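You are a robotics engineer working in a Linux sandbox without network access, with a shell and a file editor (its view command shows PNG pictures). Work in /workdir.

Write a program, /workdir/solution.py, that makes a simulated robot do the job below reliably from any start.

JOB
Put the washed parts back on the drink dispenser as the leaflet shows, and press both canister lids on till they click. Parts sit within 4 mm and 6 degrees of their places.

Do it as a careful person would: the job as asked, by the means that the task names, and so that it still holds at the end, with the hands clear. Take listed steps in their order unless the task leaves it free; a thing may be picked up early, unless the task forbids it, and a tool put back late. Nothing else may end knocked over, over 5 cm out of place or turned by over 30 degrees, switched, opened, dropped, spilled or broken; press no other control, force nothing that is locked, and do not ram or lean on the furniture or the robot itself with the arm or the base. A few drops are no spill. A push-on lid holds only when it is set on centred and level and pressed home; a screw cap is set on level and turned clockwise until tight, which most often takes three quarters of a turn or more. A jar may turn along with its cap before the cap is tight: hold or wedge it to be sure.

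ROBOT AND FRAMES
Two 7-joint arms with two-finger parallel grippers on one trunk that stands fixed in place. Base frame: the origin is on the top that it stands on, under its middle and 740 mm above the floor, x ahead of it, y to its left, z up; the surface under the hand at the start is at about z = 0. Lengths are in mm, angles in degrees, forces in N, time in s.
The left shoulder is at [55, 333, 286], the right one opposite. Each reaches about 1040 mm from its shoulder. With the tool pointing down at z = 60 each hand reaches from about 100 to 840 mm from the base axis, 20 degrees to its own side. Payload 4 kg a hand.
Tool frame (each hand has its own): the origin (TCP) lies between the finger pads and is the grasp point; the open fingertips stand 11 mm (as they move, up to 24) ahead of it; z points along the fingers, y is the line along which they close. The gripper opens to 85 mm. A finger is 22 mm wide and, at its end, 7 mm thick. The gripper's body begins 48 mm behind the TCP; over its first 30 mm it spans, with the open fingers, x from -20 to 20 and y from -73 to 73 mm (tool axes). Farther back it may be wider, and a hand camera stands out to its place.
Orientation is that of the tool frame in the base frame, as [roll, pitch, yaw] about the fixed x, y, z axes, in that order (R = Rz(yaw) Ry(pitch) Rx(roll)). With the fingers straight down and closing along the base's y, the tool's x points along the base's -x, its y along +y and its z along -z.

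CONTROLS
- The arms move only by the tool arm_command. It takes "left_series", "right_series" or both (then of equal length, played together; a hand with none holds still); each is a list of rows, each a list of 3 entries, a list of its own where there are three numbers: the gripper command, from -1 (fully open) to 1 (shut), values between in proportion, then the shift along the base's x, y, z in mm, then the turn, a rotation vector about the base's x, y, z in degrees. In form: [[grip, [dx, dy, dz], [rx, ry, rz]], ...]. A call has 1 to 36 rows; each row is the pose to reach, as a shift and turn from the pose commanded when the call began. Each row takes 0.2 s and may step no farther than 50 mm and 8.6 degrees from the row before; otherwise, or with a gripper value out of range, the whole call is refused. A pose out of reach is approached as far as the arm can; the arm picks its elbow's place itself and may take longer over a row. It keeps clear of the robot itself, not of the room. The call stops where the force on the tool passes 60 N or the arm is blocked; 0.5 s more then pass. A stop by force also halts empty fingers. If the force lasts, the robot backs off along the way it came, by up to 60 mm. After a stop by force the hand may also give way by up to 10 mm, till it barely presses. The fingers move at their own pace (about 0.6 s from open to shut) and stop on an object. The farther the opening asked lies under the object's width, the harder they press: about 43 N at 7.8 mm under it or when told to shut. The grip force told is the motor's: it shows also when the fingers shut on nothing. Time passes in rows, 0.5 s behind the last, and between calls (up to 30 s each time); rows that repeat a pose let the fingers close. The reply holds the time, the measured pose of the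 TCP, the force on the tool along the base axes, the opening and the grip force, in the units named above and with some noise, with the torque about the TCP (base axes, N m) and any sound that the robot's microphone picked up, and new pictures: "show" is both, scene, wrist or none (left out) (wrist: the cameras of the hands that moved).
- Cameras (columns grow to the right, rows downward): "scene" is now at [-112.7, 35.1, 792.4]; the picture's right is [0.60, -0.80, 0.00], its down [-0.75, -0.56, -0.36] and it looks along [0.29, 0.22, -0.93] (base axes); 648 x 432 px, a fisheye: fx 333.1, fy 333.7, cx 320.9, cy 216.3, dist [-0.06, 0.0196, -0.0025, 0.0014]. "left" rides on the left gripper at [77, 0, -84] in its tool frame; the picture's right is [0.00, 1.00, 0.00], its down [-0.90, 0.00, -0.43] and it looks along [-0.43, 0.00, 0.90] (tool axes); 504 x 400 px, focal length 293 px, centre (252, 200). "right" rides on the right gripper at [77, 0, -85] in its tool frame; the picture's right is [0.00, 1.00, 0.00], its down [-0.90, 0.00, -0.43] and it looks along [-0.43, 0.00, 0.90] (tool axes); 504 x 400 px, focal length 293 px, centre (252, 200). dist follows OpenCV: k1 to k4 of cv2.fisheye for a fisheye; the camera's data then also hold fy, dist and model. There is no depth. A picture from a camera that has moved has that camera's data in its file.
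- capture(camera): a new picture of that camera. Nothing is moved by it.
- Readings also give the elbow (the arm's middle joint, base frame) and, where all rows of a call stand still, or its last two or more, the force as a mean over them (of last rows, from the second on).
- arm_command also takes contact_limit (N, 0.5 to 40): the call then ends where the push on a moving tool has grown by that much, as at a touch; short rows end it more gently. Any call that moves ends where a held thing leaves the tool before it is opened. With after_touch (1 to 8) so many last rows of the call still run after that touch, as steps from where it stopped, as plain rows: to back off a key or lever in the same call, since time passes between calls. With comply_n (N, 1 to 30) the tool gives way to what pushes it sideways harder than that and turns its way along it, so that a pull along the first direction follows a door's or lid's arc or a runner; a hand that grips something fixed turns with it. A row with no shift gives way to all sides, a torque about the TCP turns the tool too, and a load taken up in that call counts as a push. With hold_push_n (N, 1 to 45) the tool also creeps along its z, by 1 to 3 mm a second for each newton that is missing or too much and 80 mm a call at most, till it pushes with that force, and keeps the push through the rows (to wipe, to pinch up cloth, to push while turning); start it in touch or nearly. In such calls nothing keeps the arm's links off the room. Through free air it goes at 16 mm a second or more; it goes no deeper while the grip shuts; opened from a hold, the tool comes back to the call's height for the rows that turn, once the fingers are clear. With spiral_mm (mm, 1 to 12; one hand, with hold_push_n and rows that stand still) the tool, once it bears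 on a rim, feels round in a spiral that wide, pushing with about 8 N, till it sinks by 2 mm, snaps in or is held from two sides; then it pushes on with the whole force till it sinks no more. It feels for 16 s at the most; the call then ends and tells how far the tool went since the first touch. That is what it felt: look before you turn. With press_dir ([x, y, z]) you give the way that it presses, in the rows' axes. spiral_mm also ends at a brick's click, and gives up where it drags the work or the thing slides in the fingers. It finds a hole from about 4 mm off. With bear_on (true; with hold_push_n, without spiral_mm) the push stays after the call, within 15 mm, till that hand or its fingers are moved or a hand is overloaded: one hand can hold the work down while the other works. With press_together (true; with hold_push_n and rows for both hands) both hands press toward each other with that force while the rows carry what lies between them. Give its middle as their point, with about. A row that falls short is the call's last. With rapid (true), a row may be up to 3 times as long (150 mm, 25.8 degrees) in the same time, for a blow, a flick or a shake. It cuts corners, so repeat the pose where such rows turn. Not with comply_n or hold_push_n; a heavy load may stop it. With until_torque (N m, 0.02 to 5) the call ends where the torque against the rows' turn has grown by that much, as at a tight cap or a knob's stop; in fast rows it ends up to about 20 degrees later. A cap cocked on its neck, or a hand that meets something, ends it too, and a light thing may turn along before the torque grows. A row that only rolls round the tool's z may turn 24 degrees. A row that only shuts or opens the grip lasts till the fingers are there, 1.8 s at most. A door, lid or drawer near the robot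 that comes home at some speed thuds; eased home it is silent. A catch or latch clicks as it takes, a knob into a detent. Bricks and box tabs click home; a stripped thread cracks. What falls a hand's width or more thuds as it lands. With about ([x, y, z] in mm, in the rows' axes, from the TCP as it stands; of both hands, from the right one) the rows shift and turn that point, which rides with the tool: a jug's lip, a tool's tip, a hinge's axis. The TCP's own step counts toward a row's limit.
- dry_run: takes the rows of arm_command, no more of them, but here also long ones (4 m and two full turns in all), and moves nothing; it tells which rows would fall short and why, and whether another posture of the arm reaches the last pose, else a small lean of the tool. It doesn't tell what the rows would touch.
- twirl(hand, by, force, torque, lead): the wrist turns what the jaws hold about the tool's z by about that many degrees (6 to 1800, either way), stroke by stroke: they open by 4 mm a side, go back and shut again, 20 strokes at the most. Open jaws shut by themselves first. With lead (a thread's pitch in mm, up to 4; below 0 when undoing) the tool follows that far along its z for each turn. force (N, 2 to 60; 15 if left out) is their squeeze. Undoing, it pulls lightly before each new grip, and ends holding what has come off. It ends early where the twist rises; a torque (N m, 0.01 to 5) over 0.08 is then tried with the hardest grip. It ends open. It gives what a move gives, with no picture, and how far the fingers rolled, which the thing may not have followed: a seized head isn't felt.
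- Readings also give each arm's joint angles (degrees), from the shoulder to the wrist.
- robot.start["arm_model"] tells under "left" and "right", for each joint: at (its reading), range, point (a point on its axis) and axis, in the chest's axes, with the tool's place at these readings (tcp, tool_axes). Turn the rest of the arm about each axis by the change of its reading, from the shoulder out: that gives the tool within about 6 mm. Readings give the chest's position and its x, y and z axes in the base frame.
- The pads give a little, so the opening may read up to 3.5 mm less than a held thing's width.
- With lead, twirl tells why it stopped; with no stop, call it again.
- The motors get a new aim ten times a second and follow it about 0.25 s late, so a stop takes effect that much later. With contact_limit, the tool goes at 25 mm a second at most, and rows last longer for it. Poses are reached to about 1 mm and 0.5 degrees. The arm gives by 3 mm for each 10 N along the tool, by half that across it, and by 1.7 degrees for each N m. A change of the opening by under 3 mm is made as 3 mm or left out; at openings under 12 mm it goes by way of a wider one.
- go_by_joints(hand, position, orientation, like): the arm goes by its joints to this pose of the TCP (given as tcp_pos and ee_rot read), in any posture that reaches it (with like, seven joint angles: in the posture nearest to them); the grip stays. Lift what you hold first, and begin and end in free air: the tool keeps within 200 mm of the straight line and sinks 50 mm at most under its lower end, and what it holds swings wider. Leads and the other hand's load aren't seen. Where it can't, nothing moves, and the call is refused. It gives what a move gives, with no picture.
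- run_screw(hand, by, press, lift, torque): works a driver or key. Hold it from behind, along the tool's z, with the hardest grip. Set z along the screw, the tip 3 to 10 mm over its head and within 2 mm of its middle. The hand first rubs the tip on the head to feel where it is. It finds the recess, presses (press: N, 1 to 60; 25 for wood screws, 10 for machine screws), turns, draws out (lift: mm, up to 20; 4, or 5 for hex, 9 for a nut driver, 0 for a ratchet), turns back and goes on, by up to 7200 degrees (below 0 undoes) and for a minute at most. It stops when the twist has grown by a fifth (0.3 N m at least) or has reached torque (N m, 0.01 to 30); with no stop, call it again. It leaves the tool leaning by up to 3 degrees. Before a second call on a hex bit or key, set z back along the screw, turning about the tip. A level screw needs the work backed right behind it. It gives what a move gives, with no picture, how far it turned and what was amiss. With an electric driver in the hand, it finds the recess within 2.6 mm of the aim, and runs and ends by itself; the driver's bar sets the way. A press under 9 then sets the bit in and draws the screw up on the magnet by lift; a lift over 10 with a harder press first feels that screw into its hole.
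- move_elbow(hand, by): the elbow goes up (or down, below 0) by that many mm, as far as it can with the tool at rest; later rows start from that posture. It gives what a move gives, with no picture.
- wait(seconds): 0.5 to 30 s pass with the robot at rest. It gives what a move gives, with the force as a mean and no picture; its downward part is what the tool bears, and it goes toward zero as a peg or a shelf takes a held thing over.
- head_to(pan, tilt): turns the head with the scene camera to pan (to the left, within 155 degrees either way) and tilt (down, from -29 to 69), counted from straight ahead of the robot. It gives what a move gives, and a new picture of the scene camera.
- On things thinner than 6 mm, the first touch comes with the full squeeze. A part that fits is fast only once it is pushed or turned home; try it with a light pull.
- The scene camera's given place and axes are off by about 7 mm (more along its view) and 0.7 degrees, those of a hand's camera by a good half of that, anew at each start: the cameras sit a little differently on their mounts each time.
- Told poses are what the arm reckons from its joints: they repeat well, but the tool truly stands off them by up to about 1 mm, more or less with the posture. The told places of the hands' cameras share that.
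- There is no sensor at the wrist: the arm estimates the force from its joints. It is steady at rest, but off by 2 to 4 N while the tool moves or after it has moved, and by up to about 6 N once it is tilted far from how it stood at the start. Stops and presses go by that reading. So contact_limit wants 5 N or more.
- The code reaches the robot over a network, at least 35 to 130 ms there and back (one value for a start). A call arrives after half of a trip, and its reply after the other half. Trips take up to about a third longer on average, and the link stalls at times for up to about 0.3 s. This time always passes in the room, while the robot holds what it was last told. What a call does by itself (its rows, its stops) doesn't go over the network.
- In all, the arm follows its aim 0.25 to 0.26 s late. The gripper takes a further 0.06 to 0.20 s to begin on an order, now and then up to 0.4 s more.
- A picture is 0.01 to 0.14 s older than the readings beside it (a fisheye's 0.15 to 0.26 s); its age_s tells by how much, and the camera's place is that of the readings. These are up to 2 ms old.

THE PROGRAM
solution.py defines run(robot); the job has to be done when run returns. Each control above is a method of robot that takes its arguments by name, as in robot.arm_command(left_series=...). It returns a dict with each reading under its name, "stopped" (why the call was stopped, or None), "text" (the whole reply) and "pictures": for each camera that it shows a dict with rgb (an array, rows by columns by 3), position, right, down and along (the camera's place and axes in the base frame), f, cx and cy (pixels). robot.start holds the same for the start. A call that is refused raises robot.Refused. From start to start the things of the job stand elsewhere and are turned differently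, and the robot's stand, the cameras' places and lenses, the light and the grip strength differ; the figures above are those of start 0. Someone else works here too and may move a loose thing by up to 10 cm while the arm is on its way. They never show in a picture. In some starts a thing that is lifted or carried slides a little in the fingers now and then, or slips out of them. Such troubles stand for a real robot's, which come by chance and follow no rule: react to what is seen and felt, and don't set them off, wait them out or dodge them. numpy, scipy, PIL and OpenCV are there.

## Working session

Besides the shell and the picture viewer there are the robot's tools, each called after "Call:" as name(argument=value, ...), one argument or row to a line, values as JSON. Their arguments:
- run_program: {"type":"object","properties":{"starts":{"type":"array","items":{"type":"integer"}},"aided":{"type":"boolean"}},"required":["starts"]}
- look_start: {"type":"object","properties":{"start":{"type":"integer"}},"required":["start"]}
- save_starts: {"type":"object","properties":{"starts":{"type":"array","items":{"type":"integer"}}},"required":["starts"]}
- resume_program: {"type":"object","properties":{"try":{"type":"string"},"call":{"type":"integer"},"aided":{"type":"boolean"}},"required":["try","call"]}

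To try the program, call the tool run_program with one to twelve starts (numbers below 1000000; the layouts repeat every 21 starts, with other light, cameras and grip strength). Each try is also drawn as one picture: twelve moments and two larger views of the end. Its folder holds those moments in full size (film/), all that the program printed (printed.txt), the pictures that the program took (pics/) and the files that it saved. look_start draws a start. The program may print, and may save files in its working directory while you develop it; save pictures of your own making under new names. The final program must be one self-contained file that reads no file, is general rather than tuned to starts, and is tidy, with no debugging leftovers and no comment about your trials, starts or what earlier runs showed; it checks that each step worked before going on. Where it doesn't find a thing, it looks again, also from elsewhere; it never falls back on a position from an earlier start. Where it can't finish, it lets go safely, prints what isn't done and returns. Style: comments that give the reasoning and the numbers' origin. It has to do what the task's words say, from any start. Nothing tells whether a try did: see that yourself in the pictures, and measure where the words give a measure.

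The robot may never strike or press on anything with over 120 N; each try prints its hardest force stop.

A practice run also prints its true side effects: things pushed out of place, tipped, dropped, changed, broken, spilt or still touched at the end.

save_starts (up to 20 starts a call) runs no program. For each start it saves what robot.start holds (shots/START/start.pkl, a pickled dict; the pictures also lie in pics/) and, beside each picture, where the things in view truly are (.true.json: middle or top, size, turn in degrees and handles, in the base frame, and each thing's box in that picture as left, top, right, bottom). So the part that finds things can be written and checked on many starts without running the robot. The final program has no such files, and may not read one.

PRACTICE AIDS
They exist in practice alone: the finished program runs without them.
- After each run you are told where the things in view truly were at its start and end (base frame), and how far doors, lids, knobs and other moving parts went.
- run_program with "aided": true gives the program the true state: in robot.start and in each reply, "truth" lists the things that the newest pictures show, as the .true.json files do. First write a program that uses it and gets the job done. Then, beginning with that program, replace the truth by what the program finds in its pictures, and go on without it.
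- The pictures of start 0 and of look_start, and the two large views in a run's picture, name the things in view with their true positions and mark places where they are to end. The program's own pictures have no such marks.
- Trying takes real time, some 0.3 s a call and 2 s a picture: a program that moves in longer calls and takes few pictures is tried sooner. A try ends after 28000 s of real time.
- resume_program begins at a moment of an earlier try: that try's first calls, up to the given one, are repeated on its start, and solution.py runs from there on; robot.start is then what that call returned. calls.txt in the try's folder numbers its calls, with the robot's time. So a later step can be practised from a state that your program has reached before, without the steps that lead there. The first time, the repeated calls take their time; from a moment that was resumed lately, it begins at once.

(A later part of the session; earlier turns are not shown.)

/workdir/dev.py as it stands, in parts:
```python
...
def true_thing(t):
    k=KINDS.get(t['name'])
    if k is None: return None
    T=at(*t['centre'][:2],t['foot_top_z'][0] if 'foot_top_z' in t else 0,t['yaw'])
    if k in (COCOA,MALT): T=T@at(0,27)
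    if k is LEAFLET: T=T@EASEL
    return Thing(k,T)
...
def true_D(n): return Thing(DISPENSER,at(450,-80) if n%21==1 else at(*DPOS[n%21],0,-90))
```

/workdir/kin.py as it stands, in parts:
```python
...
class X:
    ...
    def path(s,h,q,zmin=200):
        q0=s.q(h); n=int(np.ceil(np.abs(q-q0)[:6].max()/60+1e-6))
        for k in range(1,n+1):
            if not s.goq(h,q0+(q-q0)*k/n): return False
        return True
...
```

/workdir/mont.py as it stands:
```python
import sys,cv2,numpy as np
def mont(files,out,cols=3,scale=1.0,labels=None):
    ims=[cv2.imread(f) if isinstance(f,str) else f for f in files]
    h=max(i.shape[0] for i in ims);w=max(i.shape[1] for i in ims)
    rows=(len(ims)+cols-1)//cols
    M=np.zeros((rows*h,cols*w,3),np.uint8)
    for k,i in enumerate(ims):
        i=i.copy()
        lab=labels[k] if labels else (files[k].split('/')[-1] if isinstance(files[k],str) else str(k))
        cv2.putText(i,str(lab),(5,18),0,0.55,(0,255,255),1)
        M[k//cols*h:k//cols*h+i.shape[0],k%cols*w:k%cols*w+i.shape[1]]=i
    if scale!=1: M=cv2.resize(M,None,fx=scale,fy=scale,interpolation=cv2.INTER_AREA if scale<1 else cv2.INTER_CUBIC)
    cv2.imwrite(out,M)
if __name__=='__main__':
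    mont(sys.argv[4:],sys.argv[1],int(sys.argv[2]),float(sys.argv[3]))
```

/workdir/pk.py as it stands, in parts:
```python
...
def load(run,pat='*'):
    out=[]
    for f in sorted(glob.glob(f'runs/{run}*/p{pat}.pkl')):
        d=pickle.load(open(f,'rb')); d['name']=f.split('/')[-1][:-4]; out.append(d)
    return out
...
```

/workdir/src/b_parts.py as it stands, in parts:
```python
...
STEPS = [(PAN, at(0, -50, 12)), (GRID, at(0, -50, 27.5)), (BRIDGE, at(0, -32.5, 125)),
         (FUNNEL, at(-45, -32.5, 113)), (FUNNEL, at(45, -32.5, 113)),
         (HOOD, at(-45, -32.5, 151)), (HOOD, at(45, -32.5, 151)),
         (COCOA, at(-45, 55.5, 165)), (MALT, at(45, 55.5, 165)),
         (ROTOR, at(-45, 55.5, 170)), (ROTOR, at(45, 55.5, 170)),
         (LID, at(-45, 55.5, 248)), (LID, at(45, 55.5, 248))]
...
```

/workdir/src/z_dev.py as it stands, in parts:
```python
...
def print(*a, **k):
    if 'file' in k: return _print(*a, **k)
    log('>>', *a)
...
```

Call:
run_program(
  starts=[100,101,102,103,104,105,106,107,108,109],
)

```text
start 100: the program ran to its end; ended at 694 s after 358 calls; force stops 0; side effects: none; picture: runs/031_start100/film.png
truly, at the start (base frame, mm): drip pan middle [220.0, 222.0, 12.0], turned -11.0 degrees; cup grid middle [271.0, 376.0, 11.0], turned 5.0 degrees; bowl bridge middle [296.0, 490.0, 13.0], turned 3.0 degrees; mixing funnel middle [88.0, 761.0, 23.0], turned 148.0 degrees; steam hood middle [409.0, 1078.0, 10.0], turned -10.0 degrees; cocoa canister middle [479.0, 890.0, 45.0], turned -106.0 degrees; powder rotor middle [166.0, 931.0, 37.0], turned 37.0 degrees; mixing funnel middle [605.0, 888.0, 23.0], turned 27.0 degrees; steam hood middle [317.0, 1081.0, 10.0], turned 6.0 degrees; malt canister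 middle [306.0, 884.0, 45.0], turned -91.0 degrees; canister lid middle [456.0, 184.0, 10.0], turned 146.0 degrees; canister lid middle [151.0, 61.0, 10.0], turned 24.0 degrees; drink dispenser middle [320.0, 650.0, 87.0], turned -90.0 degrees; tiffin lid middle [365.0, 2.0, 10.0], turned -90.0 degrees
truly, at the end (base frame, mm): drip pan middle [270.0, 649.0, 24.0], turned 90.0 degrees; cup grid middle [271.0, 651.0, 38.0], turned 90.0 degrees; bowl bridge middle [287.0, 651.0, 138.0], turned -90.0 degrees; mixing funnel middle [288.0, 695.0, 136.0], turned 149.0 degrees; steam hood middle [287.0, 605.0, 161.0], turned -40.0 degrees; cocoa canister middle [349.0, 695.0, 210.0], turned -90.0 degrees; steam hood middle [289.0, 695.0, 161.0], turned -10.0 degrees; malt canister middle [347.0, 606.0, 210.0], turned -90.0 degrees; canister lid middle [377.0, 696.0, 259.0], turned -90.0 degrees; canister lid middle [374.0, 606.0, 258.0], turned -90.0 degrees; leaflet middle [659.0, 450.0, 133.0], turned -81.0 degrees; drink dispenser middle [320.0, 650.0, 87.0], turned -90.0 degrees; tiffin handle middle [358.0, -165.0, 21.0], turned -90.0 degrees; medium tiffin tin middle [263.0, -95.0, 24.0], turned -90.0 degrees; tiffin lid middle [365.0, 2.0, 10.0], turned -90.0 degrees; deep tiffin tin middle [263.0, -232.0, 28.0], turned -90.0 degrees
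the bowl bridge is not where it was
the bowl bridge is not where it was
All parts are in place.

start 101: the program ran to its end; ended at 917 s after 446 calls; force stops 0; side effects: none; picture: runs/031_start101/film.png
truly, at the start (base frame, mm): drip pan middle [248.0, -50.0, 12.0], turned 0.0 degrees; cup grid middle [262.0, 79.0, 11.0], turned 0.0 degrees; bowl bridge middle [335.0, 180.0, 13.0], turned 0.0 degrees; mixing funnel middle [298.0, 776.0, 23.0], turned -58.0 degrees; steam hood middle [470.0, 527.0, 10.0], turned -158.0 degrees; cocoa canister middle [195.0, 510.0, 45.0], turned 84.0 degrees; powder rotor middle [421.0, 865.0, 37.0], turned 179.0 degrees; mixing funnel middle [60.0, 867.0, 23.0], turned -33.0 degrees; steam hood middle [75.0, 580.0, 10.0], turned 84.0 degrees; malt canister middle [251.0, 628.0, 45.0], turned -95.0 degrees; powder rotor middle [399.0, 729.0, 37.0], turned 172.0 degrees; canister lid middle [273.0, -179.0, 10.0], turned -2.0 degrees; canister lid middle [67.0, -106.0, 10.0], turned 8.0 degrees; leaflet middle [599.0, 88.0, 133.0], turned -79.0 degrees; drink dispenser middle [270.0, 350.0, 87.0], turned -90.0 degrees; tiffin lid middle [315.0, -298.0, 10.0], turned -90.0 degrees
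truly, at the end (base frame, mm): drip pan middle [219.0, 349.0, 24.0], turned -89.0 degrees; cup grid middle [219.0, 349.0, 38.0], turned 91.0 degrees; bowl bridge middle [237.0, 350.0, 138.0], turned 90.0 degrees; mixing funnel middle [238.0, 394.0, 136.0], turned -89.0 degrees; steam hood middle [238.0, 394.0, 161.0], turned -174.0 degrees; cocoa canister middle [298.0, 395.0, 210.0], turned -90.0 degrees; mixing funnel middle [238.0, 305.0, 136.0], turned 161.0 degrees; steam hood middle [238.0, 305.0, 161.0], turned -51.0 degrees; malt canister middle [298.0, 305.0, 210.0], turned -90.0 degrees; canister lid middle [325.0, 395.0, 258.0], turned -90.0 degrees; canister lid middle [325.0, 305.0, 258.0], turned 90.0 degrees; drink dispenser middle [270.0, 350.0, 87.0], turned -90.0 degrees; leaflet middle [599.0, 88.0, 133.0], turned -79.0 degrees
the drip pan is not where it was
the drip pan is not where it was
no grasp takes the cup grid to its place
the cup grid could not be set down
the cocoa canister slipped out
All parts are in place.

start 102: the program ran to its end; ended at 764 s after 391 calls; force stops 0; side effects: none; picture: runs/031_start102/film.png
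truly, at the start (base frame, mm): drip pan middle [405.0, -138.0, 12.0], turned -73.0 degrees; cup grid middle [411.0, 49.0, 11.0], turned 178.0 degrees; bowl bridge middle [364.0, 144.0, 13.0], turned -178.0 degrees; steam hood middle [64.0, 566.0, 10.0], turned -141.0 degrees; cocoa canister middle [298.0, 516.0, 45.0], turned -121.0 degrees; powder rotor middle [590.0, 455.0, 37.0], turned 142.0 degrees; steam hood middle [366.0, 629.0, 10.0], turned 60.0 degrees; malt canister middle [498.0, 668.0, 45.0], turned -144.0 degrees; powder rotor middle [507.0, 489.0, 37.0], turned 169.0 degrees; canister lid middle [218.0, 44.0, 10.0], turned 160.0 degrees; canister lid middle [214.0, -258.0, 10.0], turned -17.0 degrees; drink dispenser middle [320.0, 300.0, 87.0], turned -90.0 degrees; leaflet middle [615.0, -15.0, 133.0], turned -91.0 degrees
truly, at the end (base frame, mm): drip pan middle [269.0, 302.0, 24.0], turned -90.0 degrees; cup grid middle [270.0, 302.0, 38.0], turned -90.0 degrees; bowl bridge middle [287.0, 300.0, 138.0], turned -90.0 degrees; mixing funnel middle [287.0, 345.0, 136.0], turned -27.0 degrees; steam hood middle [289.0, 255.0, 161.0], turned 113.0 degrees; cocoa canister middle [349.0, 344.0, 210.0], turned -90.0 degrees; mixing funnel middle [289.0, 255.0, 136.0], turned 121.0 degrees; steam hood middle [287.0, 346.0, 161.0], turned 15.0 degrees; malt canister middle [349.0, 256.0, 210.0], turned -90.0 degrees; canister lid middle [376.0, 344.0, 258.0], turned -90.0 degrees; canister lid middle [376.0, 256.0, 258.0], turned 90.0 degrees; drink dispenser middle [320.0, 300.0, 87.0], turned -90.0 degrees; leaflet middle [615.0, -15.0, 133.0], turned -91.0 degrees; leaflet middle [612.0, -750.0, 133.0], turned -90.0 degrees
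the cup grid is not where it was
the cup grid is not where it was
lifting the cocoa canister stopped in row 7 (left hand): the held thing left the tool; the commanded pose is now the measured one
the cocoa canister slipped out
All parts are in place.

start 103: the program ran to its end; ended at 648 s after 348 calls; force stops 0; side effects: none; picture: runs/031_start103/film.png
truly, at the start (base frame, mm): drip pan middle [188.0, 184.0, 12.0], turned 15.0 degrees; cup grid middle [262.0, 339.0, 11.0], turned 1.0 degrees; bowl bridge middle [112.0, 511.0, 13.0], turned 88.0 degrees; mixing funnel middle [527.0, 695.0, 23.0], turned 78.0 degrees; steam hood middle [241.0, 935.0, 10.0], turned -79.0 degrees; cocoa canister middle [533.0, 842.0, 45.0], turned 121.0 degrees; powder rotor middle [316.0, 1010.0, 37.0], turned 79.0 degrees; steam hood middle [106.0, 953.0, 10.0], turned -128.0 degrees; malt canister middle [278.0, 828.0, 45.0], turned 87.0 degrees; powder rotor middle [216.0, 738.0, 37.0], turned -92.0 degrees; canister lid middle [468.0, 271.0, 10.0], turned -102.0 degrees; canister lid middle [237.0, 2.0, 10.0], turned 124.0 degrees; tiffin lid middle [365.0, -98.0, 10.0], turned -90.0 degrees; medium tiffin tin middle [263.0, -195.0, 24.0], turned -90.0 degrees; tiffin handle middle [358.0, -265.0, 21.0], turned -90.0 degrees; leaflet middle [686.0, 244.0, 133.0], turned -91.0 degrees
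truly, at the end (base frame, mm): drip pan middle [269.0, 551.0, 24.0], turned 90.0 degrees; cup grid middle [270.0, 551.0, 38.0], turned 90.0 degrees; bowl bridge middle [287.0, 551.0, 138.0], turned 90.0 degrees; mixing funnel middle [287.0, 596.0, 136.0], turned 93.0 degrees; steam hood middle [288.0, 506.0, 161.0], turned -109.0 degrees; cocoa canister middle [348.0, 595.0, 210.0], turned -90.0 degrees; mixing funnel middle [288.0, 505.0, 136.0], turned 73.0 degrees; steam hood middle [288.0, 596.0, 161.0], turned -158.0 degrees; malt canister middle [349.0, 506.0, 210.0], turned -90.0 degrees; canister lid middle [376.0, 506.0, 258.0], turned 90.0 degrees; canister lid middle [375.0, 595.0, 258.0], turned -89.0 degrees; drink dispenser middle [320.0, 550.0, 87.0], turned -90.0 degrees; leaflet middle [686.0, 244.0, 133.0], turned -91.0 degrees
All parts are in place.

start 104: the program ran to its end; ended at 784 s after 381 calls; force stops 0; side effects: none; picture: runs/031_start104/film.png
truly, at the start (base frame, mm): drip pan middle [209.0, -88.0, 12.0], turned -5.0 degrees; cup grid middle [150.0, 38.0, 11.0], turned 0.0 degrees; bowl bridge middle [258.0, 141.0, 13.0], turned 1.0 degrees; mixing funnel middle [19.0, 595.0, 23.0], turned 150.0 degrees; steam hood middle [446.0, 745.0, 10.0], turned 108.0 degrees; cocoa canister middle [87.0, 474.0, 45.0], turned 96.0 degrees; powder rotor middle [478.0, 397.0, 37.0], turned -34.0 degrees; mixing funnel middle [283.0, 734.0, 23.0], turned 148.0 degrees; steam hood middle [311.0, 848.0, 10.0], turned 140.0 degrees; malt canister middle [302.0, 516.0, 45.0], turned -42.0 degrees; powder rotor middle [175.0, 639.0, 37.0], turned 2.0 degrees; canister lid middle [386.0, -167.0, 10.0], turned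 4.0 degrees; canister lid middle [19.0, -199.0, 10.0], turned 84.0 degrees; leaflet middle [564.0, 65.0, 133.0], turned -92.0 degrees; drink dispenser middle [270.0, 300.0, 87.0], turned -90.0 degrees
truly, at the end (base frame, mm): drip pan middle [218.0, 300.0, 24.0], turned -90.0 degrees; cup grid middle [218.0, 300.0, 38.0], turned 90.0 degrees; bowl bridge middle [237.0, 300.0, 138.0], turned 90.0 degrees; mixing funnel middle [238.0, 345.0, 136.0], turned 59.0 degrees; steam hood middle [239.0, 344.0, 161.0], turned 42.0 degrees; cocoa canister middle [299.0, 344.0, 210.0], turned -90.0 degrees; mixing funnel middle [238.0, 255.0, 136.0], turned -22.0 degrees; steam hood middle [239.0, 254.0, 161.0], turned 94.0 degrees; malt canister middle [299.0, 255.0, 210.0], turned -90.0 degrees; canister lid middle [326.0, 344.0, 258.0], turned -90.0 degrees; canister lid middle [326.0, 255.0, 258.0], turned -90.0 degrees; leaflet middle [564.0, 65.0, 133.0], turned -92.0 degrees; drink dispenser middle [270.0, 300.0, 87.0], turned -90.0 degrees; tiffin carrier middle [213.0, -750.0, 83.0], turned -90.0 degrees; tiffin lid middle [213.0, -918.0, 10.0], turned -90.0 degrees
the mixing funnel slipped out
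the cocoa canister slipped out
All parts are in place.

start 105: the program ran to its end; ended at 629 s after 339 calls; force stops 0; side effects: none; picture: runs/031_start105/film.png
truly, at the start (base frame, mm): drip pan middle [199.0, -92.0, 12.0], turned 12.0 degrees; cup grid middle [376.0, -175.0, 11.0], turned -105.0 degrees; bowl bridge middle [435.0, 66.0, 13.0], turned 101.0 degrees; mixing funnel middle [475.0, 389.0, 23.0], turned -139.0 degrees; steam hood middle [229.0, 833.0, 10.0], turned -103.0 degrees; cocoa canister middle [366.0, 490.0, 45.0], turned 93.0 degrees; powder rotor middle [349.0, 664.0, 37.0], turned 2.0 degrees; mixing funnel middle [121.0, 616.0, 23.0], turned -30.0 degrees; steam hood middle [258.0, 656.0, 10.0], turned -124.0 degrees; malt canister middle [185.0, 498.0, 45.0], turned -52.0 degrees; powder rotor middle [407.0, 593.0, 37.0], turned 117.0 degrees; canister lid middle [165.0, 101.0, 10.0], turned -37.0 degrees; canister lid middle [189.0, -250.0, 10.0], turned 43.0 degrees; leaflet middle [625.0, 37.0, 133.0], turned -96.0 degrees; drink dispenser middle [270.0, 300.0, 87.0], turned -90.0 degrees
truly, at the end (base frame, mm): drip pan middle [219.0, 299.0, 24.0], turned -90.0 degrees; cup grid middle [220.0, 299.0, 38.0], turned 91.0 degrees; bowl bridge middle [238.0, 300.0, 138.0], turned 90.0 degrees; mixing funnel middle [239.0, 345.0, 136.0], turned 146.0 degrees; steam hood middle [239.0, 255.0, 161.0], turned -148.0 degrees; cocoa canister middle [299.0, 344.0, 210.0], turned -90.0 degrees; powder rotor middle [325.0, 255.0, 207.0], turned 0.0 degrees; mixing funnel middle [239.0, 255.0, 136.0], turned -165.0 degrees; steam hood middle [241.0, 345.0, 161.0], turned -169.0 degrees; malt canister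 middle [299.0, 255.0, 210.0], turned -90.0 degrees; canister lid middle [326.0, 255.0, 259.0], turned -90.0 degrees; canister lid middle [326.0, 344.0, 258.0], turned 90.0 degrees; drink dispenser middle [270.0, 300.0, 87.0], turned -90.0 degrees; leaflet middle [625.0, 37.0, 133.0], turned -96.0 degrees
All parts are in place.

start 106: the program ran to its end; ended at 821 s after 402 calls; force stops 0; side effects: none; picture: runs/031_start106/film.png
truly, at the start (base frame, mm): drip pan middle [913.0, 9.0, 12.0], turned 90.0 degrees; cup grid middle [725.0, -54.0, 11.0], turned 80.0 degrees; bowl bridge middle [605.0, -88.0, 13.0], turned 92.0 degrees; mixing funnel middle [162.0, 181.0, 23.0], turned 87.0 degrees; steam hood middle [112.0, -173.0, 10.0], turned 179.0 degrees; cocoa canister middle [280.0, -78.0, 45.0], turned -4.0 degrees; powder rotor middle [127.0, -71.0, 37.0], turned -85.0 degrees; mixing funnel middle [364.0, 126.0, 23.0], turned 106.0 degrees; steam hood middle [219.0, -318.0, 10.0], turned 150.0 degrees; malt canister middle [187.0, 37.0, 45.0], turned -179.0 degrees; powder rotor middle [-108.0, -225.0, 37.0], turned -166.0 degrees; canister lid middle [658.0, -339.0, 10.0], turned -91.0 degrees; canister lid middle [804.0, -216.0, 10.0], turned 36.0 degrees; drink dispenser middle [450.0, -80.0, 87.0], turned 0.0 degrees
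truly, at the end (base frame, mm): drip pan middle [449.0, -131.0, 24.0], turned 180.0 degrees; cup grid middle [451.0, -130.0, 38.0], turned 180.0 degrees; bowl bridge middle [450.0, -112.0, 138.0], turned 0.0 degrees; mixing funnel middle [406.0, -113.0, 136.0], turned 57.0 degrees; steam hood middle [497.0, -111.0, 161.0], turned 134.0 degrees; cocoa canister middle [405.0, -52.0, 210.0], turned 0.0 degrees; powder rotor middle [405.0, -25.0, 207.0], turned -90.0 degrees; mixing funnel middle [497.0, -111.0, 136.0], turned 76.0 degrees; steam hood middle [406.0, -114.0, 161.0], turned -165.0 degrees; malt canister middle [496.0, -51.0, 210.0], turned 0.0 degrees; powder rotor middle [495.0, -24.0, 207.0], turned 0.0 degrees; canister lid middle [404.0, -25.0, 258.0], turned -180.0 degrees; canister lid middle [496.0, -24.0, 258.0], turned -1.0 degrees; leaflet middle [763.0, 263.0, 133.0], turned -10.0 degrees; drink dispenser middle [450.0, -80.0, 87.0], turned 0.0 degrees
All parts are in place.

start 107: the program ran to its end; ended at 629 s after 342 calls; force stops 0; side effects: none; picture: runs/031_start107/film.png
truly, at the start (base frame, mm): drip pan middle [203.0, -80.0, 12.0], turned -31.0 degrees; cup grid middle [190.0, 132.0, 11.0], turned 16.0 degrees; bowl bridge middle [452.0, 263.0, 13.0], turned -91.0 degrees; mixing funnel middle [406.0, 551.0, 23.0], turned -13.0 degrees; steam hood middle [-11.0, 677.0, 10.0], turned 98.0 degrees; cocoa canister middle [238.0, 522.0, 45.0], turned -81.0 degrees; powder rotor middle [495.0, 695.0, 37.0], turned 25.0 degrees; mixing funnel middle [185.0, 864.0, 23.0], turned 88.0 degrees; steam hood middle [-9.0, 412.0, 10.0], turned 83.0 degrees; malt canister middle [285.0, 641.0, 45.0],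 turned -103.0 degrees; powder rotor middle [360.0, 794.0, 37.0], turned 58.0 degrees; canister lid middle [456.0, 65.0, 10.0], turned 68.0 degrees; canister lid middle [371.0, -51.0, 10.0], turned 49.0 degrees; drink dispenser middle [270.0, 350.0, 87.0], turned -90.0 degrees; leaflet middle [644.0, 18.0, 133.0], turned -92.0 degrees
truly, at the end (base frame, mm): drip pan middle [220.0, 350.0, 24.0], turned 90.0 degrees; cup grid middle [220.0, 351.0, 38.0], turned 90.0 degrees; bowl bridge middle [237.0, 350.0, 138.0], turned -90.0 degrees; mixing funnel middle [238.0, 396.0, 136.0], turned -13.0 degrees; steam hood middle [238.0, 396.0, 161.0], turned 24.0 degrees; cocoa canister middle [299.0, 396.0, 210.0], turned -90.0 degrees; mixing funnel middle [237.0, 305.0, 136.0], turned 13.0 degrees; steam hood middle [238.0, 304.0, 161.0], turned -98.0 degrees; malt canister middle [299.0, 305.0, 210.0], turned -90.0 degrees; canister lid middle [326.0, 396.0, 258.0], turned 90.0 degrees; canister lid middle [326.0, 305.0, 258.0], turned 90.0 degrees; drink dispenser middle [270.0, 350.0, 87.0], turned -90.0 degrees; leaflet middle [644.0, 18.0, 133.0], turned -92.0 degrees
All parts are in place.

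start 108: the program ran to its end; ended at 655 s after 344 calls; force stops 0; side effects: none; picture: runs/031_start108/film.png
truly, at the start (base frame, mm): drip pan middle [303.0, 250.0, 12.0], turned 1.0 degrees; cup grid middle [330.0, 376.0, 11.0], turned -3.0 degrees; bowl bridge middle [302.0, 484.0, 13.0], turned 2.0 degrees; mixing funnel middle [275.0, 982.0, 23.0], turned 92.0 degrees; steam hood middle [177.0, 815.0, 10.0], turned 131.0 degrees; cocoa canister middle [302.0, 809.0, 45.0], turned -93.0 degrees; powder rotor middle [351.0, 984.0, 37.0], turned 125.0 degrees; mixing funnel middle [428.0, 1019.0, 23.0], turned -9.0 degrees; steam hood middle [91.0, 1029.0, 10.0], turned -79.0 degrees; malt canister middle [505.0, 888.0, 45.0], turned 56.0 degrees; powder rotor middle [156.0, 936.0, 37.0], turned 17.0 degrees; canister lid middle [486.0, 195.0, 10.0], turned -37.0 degrees; canister lid middle [111.0, 139.0, 10.0], turned -134.0 degrees; tiffin lid middle [365.0, 2.0, 10.0], turned -90.0 degrees; drink dispenser middle [320.0, 650.0, 87.0], turned -90.0 degrees; medium tiffin tin middle [263.0, -95.0, 24.0], turned -90.0 degrees
truly, at the end (base frame, mm): drip pan middle [270.0, 651.0, 24.0], turned 89.0 degrees; cocoa canister middle [349.0, 696.0, 210.0], turned -90.0 degrees; malt canister middle [348.0, 605.0, 210.0], turned -90.0 degrees; canister lid middle [376.0, 696.0, 258.0], turned 90.0 degrees; canister lid middle [375.0, 605.0, 259.0], turned 90.0 degrees; drink dispenser middle [320.0, 650.0, 87.0], turned -90.0 degrees; tiffin lid middle [365.0, 2.0, 10.0], turned -90.0 degrees; leaflet middle [656.0, 398.0, 133.0], turned -92.0 degrees; tiffin handle middle [358.0, -165.0, 21.0], turned -90.0 degrees;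 medium tiffin tin middle [263.0, -95.0, 24.0], turned -90.0 degrees; deep tiffin tin middle [263.0, -232.0, 28.0], turned -90.0 degrees
the powder rotor slipped out
All parts are in place.

start 109: the program ran to its end; ended at 742 s after 401 calls; force stops 0; side effects: none; picture: runs/031_start109/film.png
truly, at the start (base frame, mm): drip pan middle [250.0, 208.0, 12.0], turned 5.0 degrees; cup grid middle [298.0, 337.0, 11.0], turned -4.0 degrees; bowl bridge middle [259.0, 442.0, 13.0], turned -4.0 degrees; steam hood middle [509.0, 914.0, 10.0], turned 147.0 degrees; cocoa canister middle [63.0, 835.0, 45.0], turned -156.0 degrees; steam hood middle [485.0, 706.0, 10.0], turned 41.0 degrees; malt canister middle [37.0, 620.0, 45.0], turned 30.0 degrees; powder rotor middle [124.0, 1123.0, 37.0], turned 156.0 degrees; canister lid middle [234.0, 89.0, 10.0], turned -93.0 degrees; canister lid middle [183.0, -26.0, 10.0], turned -80.0 degrees; tiffin lid middle [315.0, -48.0, 10.0], turned -90.0 degrees; medium tiffin tin middle [213.0, -145.0, 24.0], turned -90.0 degrees; leaflet middle [516.0, 374.0, 133.0], turned -91.0 degrees; tiffin handle middle [308.0, -215.0, 21.0], turned -90.0 degrees; drink dispenser middle [270.0, 600.0, 87.0], turned -90.0 degrees
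truly, at the end (base frame, mm): cup grid middle [220.0, 601.0, 38.0], turned 90.0 degrees; bowl bridge middle [237.0, 600.0, 138.0], turned 90.0 degrees; mixing funnel middle [237.0, 555.0, 136.0], turned 165.0 degrees; steam hood middle [237.0, 646.0, 161.0], turned 177.0 degrees; cocoa canister middle [298.0, 644.0, 210.0], turned -90.0 degrees; mixing funnel middle [237.0, 646.0, 136.0], turned -117.0 degrees; steam hood middle [237.0, 555.0, 161.0], turned 26.0 degrees; malt canister middle [299.0, 556.0, 210.0], turned -91.0 degrees; canister lid middle [326.0, 556.0, 259.0], turned 90.0 degrees; canister lid middle [325.0, 644.0, 258.0], turned 90.0 degrees; leaflet middle [516.0, 374.0, 133.0], turned -91.0 degrees; drink dispenser middle [270.0, 600.0, 87.0], turned -90.0 degrees
All parts are in place.
```

```bash
cd /workdir && for d in runs/031_start*; do echo "== $d"; uniq -c $d/printed.txt | cut -c1-140 | head -12; done
```

```text
== runs/031_start100
      2 the bowl bridge is not where it was
      1 All parts are in place.
== runs/031_start101
      2 the drip pan is not where it was
      1 no grasp takes the cup grid to its place
      1 the cup grid could not be set down
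      1 the cocoa canister slipped out
      1 All parts are in place.
== runs/031_start102
      2 the cup grid is not where it was
      1 lifting the cocoa canister stopped in row 7 (left hand): the held thing left the tool; the commanded pose is now the measured one
      1 the cocoa canister slipped out
      1 All parts are in place.
== runs/031_start103
      1 All parts are in place.
== runs/031_start104
      1 the mixing funnel slipped out
      1 the cocoa canister slipped out
      1 All parts are in place.
== runs/031_start105
      1 All parts are in place.
== runs/031_start106
      1 All parts are in place.
== runs/031_start107
      1 All parts are in place.
== runs/031_start108
      1 the powder rotor slipped out
      1 All parts are in place.
== runs/031_start109
      1 All parts are in place.
```

View /workdir/runs/031_start108/film.png

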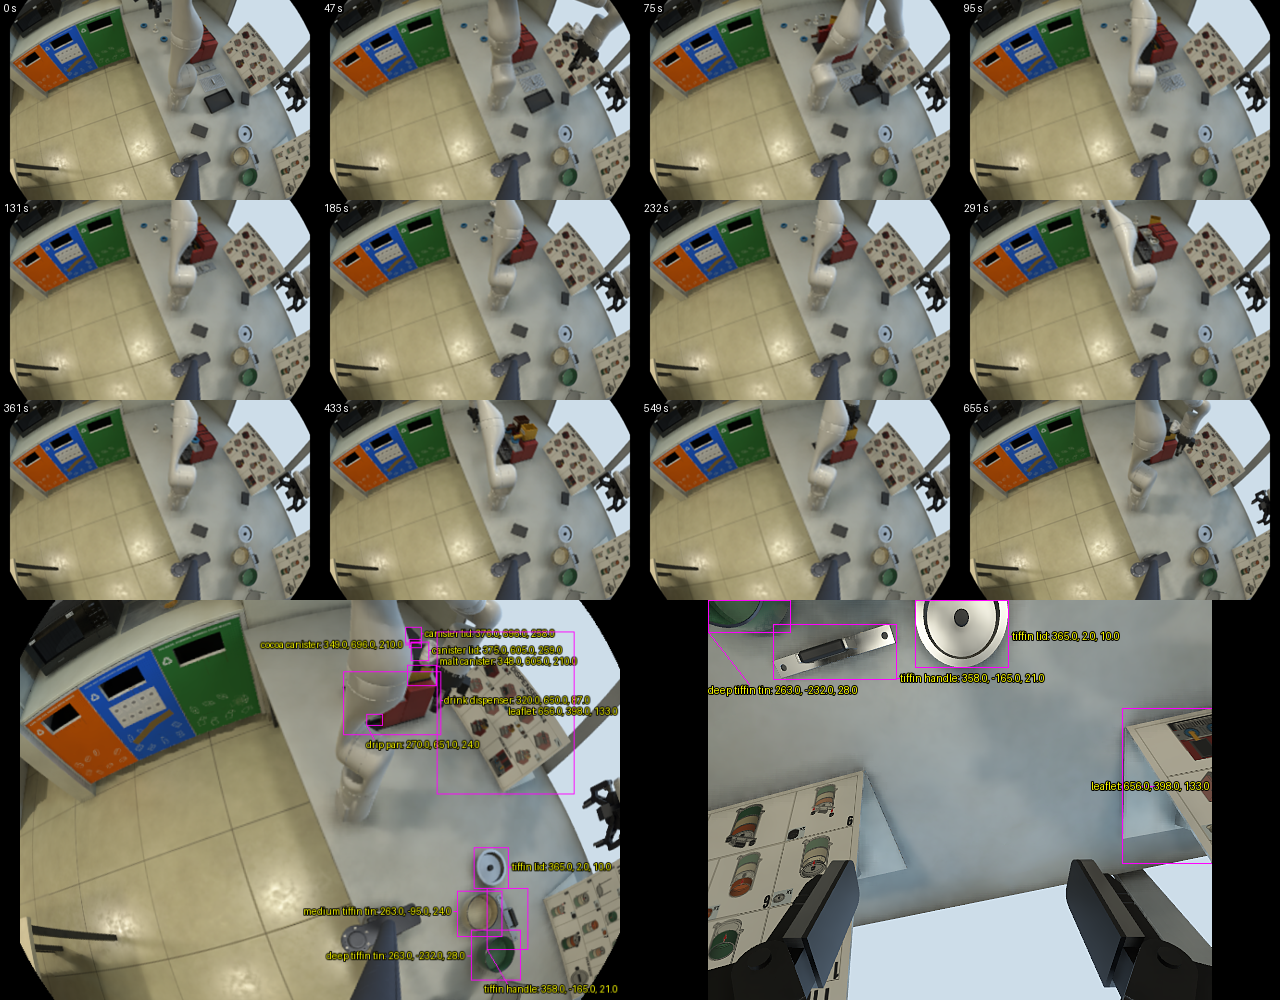

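```bash
cd /workdir && cat > /tmp/t51.py <<'E'
__import__('sys').path.insert(0,'/workdir')
from dev import *
from collections import defaultdict
E=defaultdict(list)
for d in sorted(sum([glob.glob(f'runs/{p}_start*') for p in sys.argv[1:]],[])):
    n=int(d.split('start')[1]); D=true_D(n).T; last={}
    for f in sorted(glob.glob(d+'/v*.pkl'))[::-1][:75]:
        s=pickle.load(open(f,'rb'))
        if any(h[4] for h in s['hands']): continue
        for t in s['truth'] or []:
            th=true_thing(t)
            if not th: continue
            L=inv(D)@th.T
            for i,(k,seat) in enumerate(STEPS):
                if k is th.kind and norm(L[:2,3]-seat[:2,3])<12 and abs(t['centre'][2]-seat[2,3]-k.shape.middle[2])<6 and i not in last:
                    last[i]=L[:2,3]-seat[:2,3]; E[k.name].append((*last[i],n,i))
for k,v in E.items():
    v=np.array(v); r=norm(v[:,:2],axis=1)
    print(k,len(v),'mean',v[:,:2].mean(0),'sd',v[:,:2].std(0),'worst',[(round(float(r[i]),1),int(v[i,2])) for i in np.argsort(-r)[:5]])
print(t)
E
python3 /tmp/t51.py 025 026 028 030
```

```text
drip pan 30 mean [-0.2 -0.5] sd [0.9 0.6] worst [(2.2, 65), (2.0, 40), (1.4, 67), (1.4, 70), (1.4, 60)]
cup grid 29 mean [-0.5  0.2] sd [1.2 0.8] worst [(3.6, 40), (2.2, 45), (2.2, 38), (2.2, 46), (2.0, 42)]
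bowl bridge 29 mean [-0.  -0.2] sd [0.6 0.5] worst [(1.5, 62), (1.1, 33), (1.1, 67), (1.1, 22), (1.1, 45)]
mixing funnel 58 mean [-0.1  0.1] sd [0.7 0.6] worst [(1.8, 56), (1.5, 65), (1.5, 62), (1.1, 42), (1.1, 41)]
steam hood 58 mean [-0.1  0.6] sd [0.9 0.9] worst [(2.5, 41), (2.5, 65), (2.1, 70), (2.1, 22), (2.1, 43)]
cocoa canister 29 mean [-0.3  0.2] sd [0.6 0.6] worst [(1.8, 46), (1.8, 40), (1.1, 36), (1.1, 27), (1.1, 43)]
powder rotor 52 mean [-0.2  0.3] sd [0.7 0.8] worst [(2.5, 61), (2.1, 66), (1.8, 41), (1.8, 43), (1.8, 69)]
malt canister 26 mean [-0.3  0.2] sd [0.6 0.9] worst [(1.8, 43), (1.8, 66), (1.8, 39), (1.6, 63), (1.5, 35)]
canister lid 52 mean [-0.2  0.2] sd [0.7 0.8] worst [(1.8, 27), (1.8, 43), (1.8, 40), (1.8, 40), (1.8, 46)]
{'name': 'drink dispenser', 'centre': [270.0, 600.0, 87.0], 'size': [216.0, 218.0, 173.0], 'yaw': -90.0, 'tilt': 0, 'foot_top_z': [0.0, 173.0]}
```

```bash
cd /workdir && cmp solution.py keep/final_v1.py && echo same && wc solution.py && grep -n -i -E "truth|open\(|pickle|imwrite|\.save\(|start [0-9]|earlier run|trial|debug|TODO" solution.py | head -20; python3 -m pyflakes solution.py 2>/dev/null | head; ls
```

```text
same
 1790 12618 98429 solution.py
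665:    lines, trials = blur(view.lines, 2.5), [(thing.T, freedom, 0)]
671:            trials.append((poses[best], loose, handicap))
674:    for T, loose, handicap in trials:
833:            todo = (spare[..., k] > 0.5) & (cost.min(-1) > 5 + abs(SWIVELS[k]) / 5)
834:            if todo.any():
835:                room = self.gaps(hand, q[..., k, :][todo], widths, None, without) - self.close
836:                squeeze = np.maximum(10 - room[:, :2], 0).sum(1) + np.maximum(12 - spare[..., k][todo], 0)
837:                cost[..., k][todo] = np.where(room.min(1) >= 0, abs(SWIVELS[k]) / 5 + 1.5 * squeeze, np.inf)
958:            todo = from_above & [grasp.width == width for grasp in kind.takes]
960:                if todo.any():
962:                    q[end, todo], cost[end, todo] = self.postures(hand, ends[end][todo], widths, thing)
963:                    todo &= np.isfinite(cost[end]).any((1, 2))
1407:                trial = Thing(thing.kind, thing.T)
1408:                fit([(trial, view)], {trial: ON_COUNTER}, [6, 4, 3, 2, 1.5, 1.5], others)
1410:                found = [trial] if view.support(trial, others)[0] > least else []
1467:                trial = Thing(kind, thing.T)
1468:                fit([(trial, view)], {trial: freedom}, [5, 3, 2, 2, 1.5, 1.5], others)
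1469:                there = view.support(trial, others)[0] > 0.6 * kind.least
1470:                thing.T = trial.T if there else thing.T
__pycache__
build.sh
cal.pkl
dev.py
dims.json
edit.py
explib.py
keep
kin.py
layouts.pkl
lg.sh
meas.py
mont.py
pics
pk.py
runs
shots
sm.sh
solution.py
src
start0
v
vis.py
```

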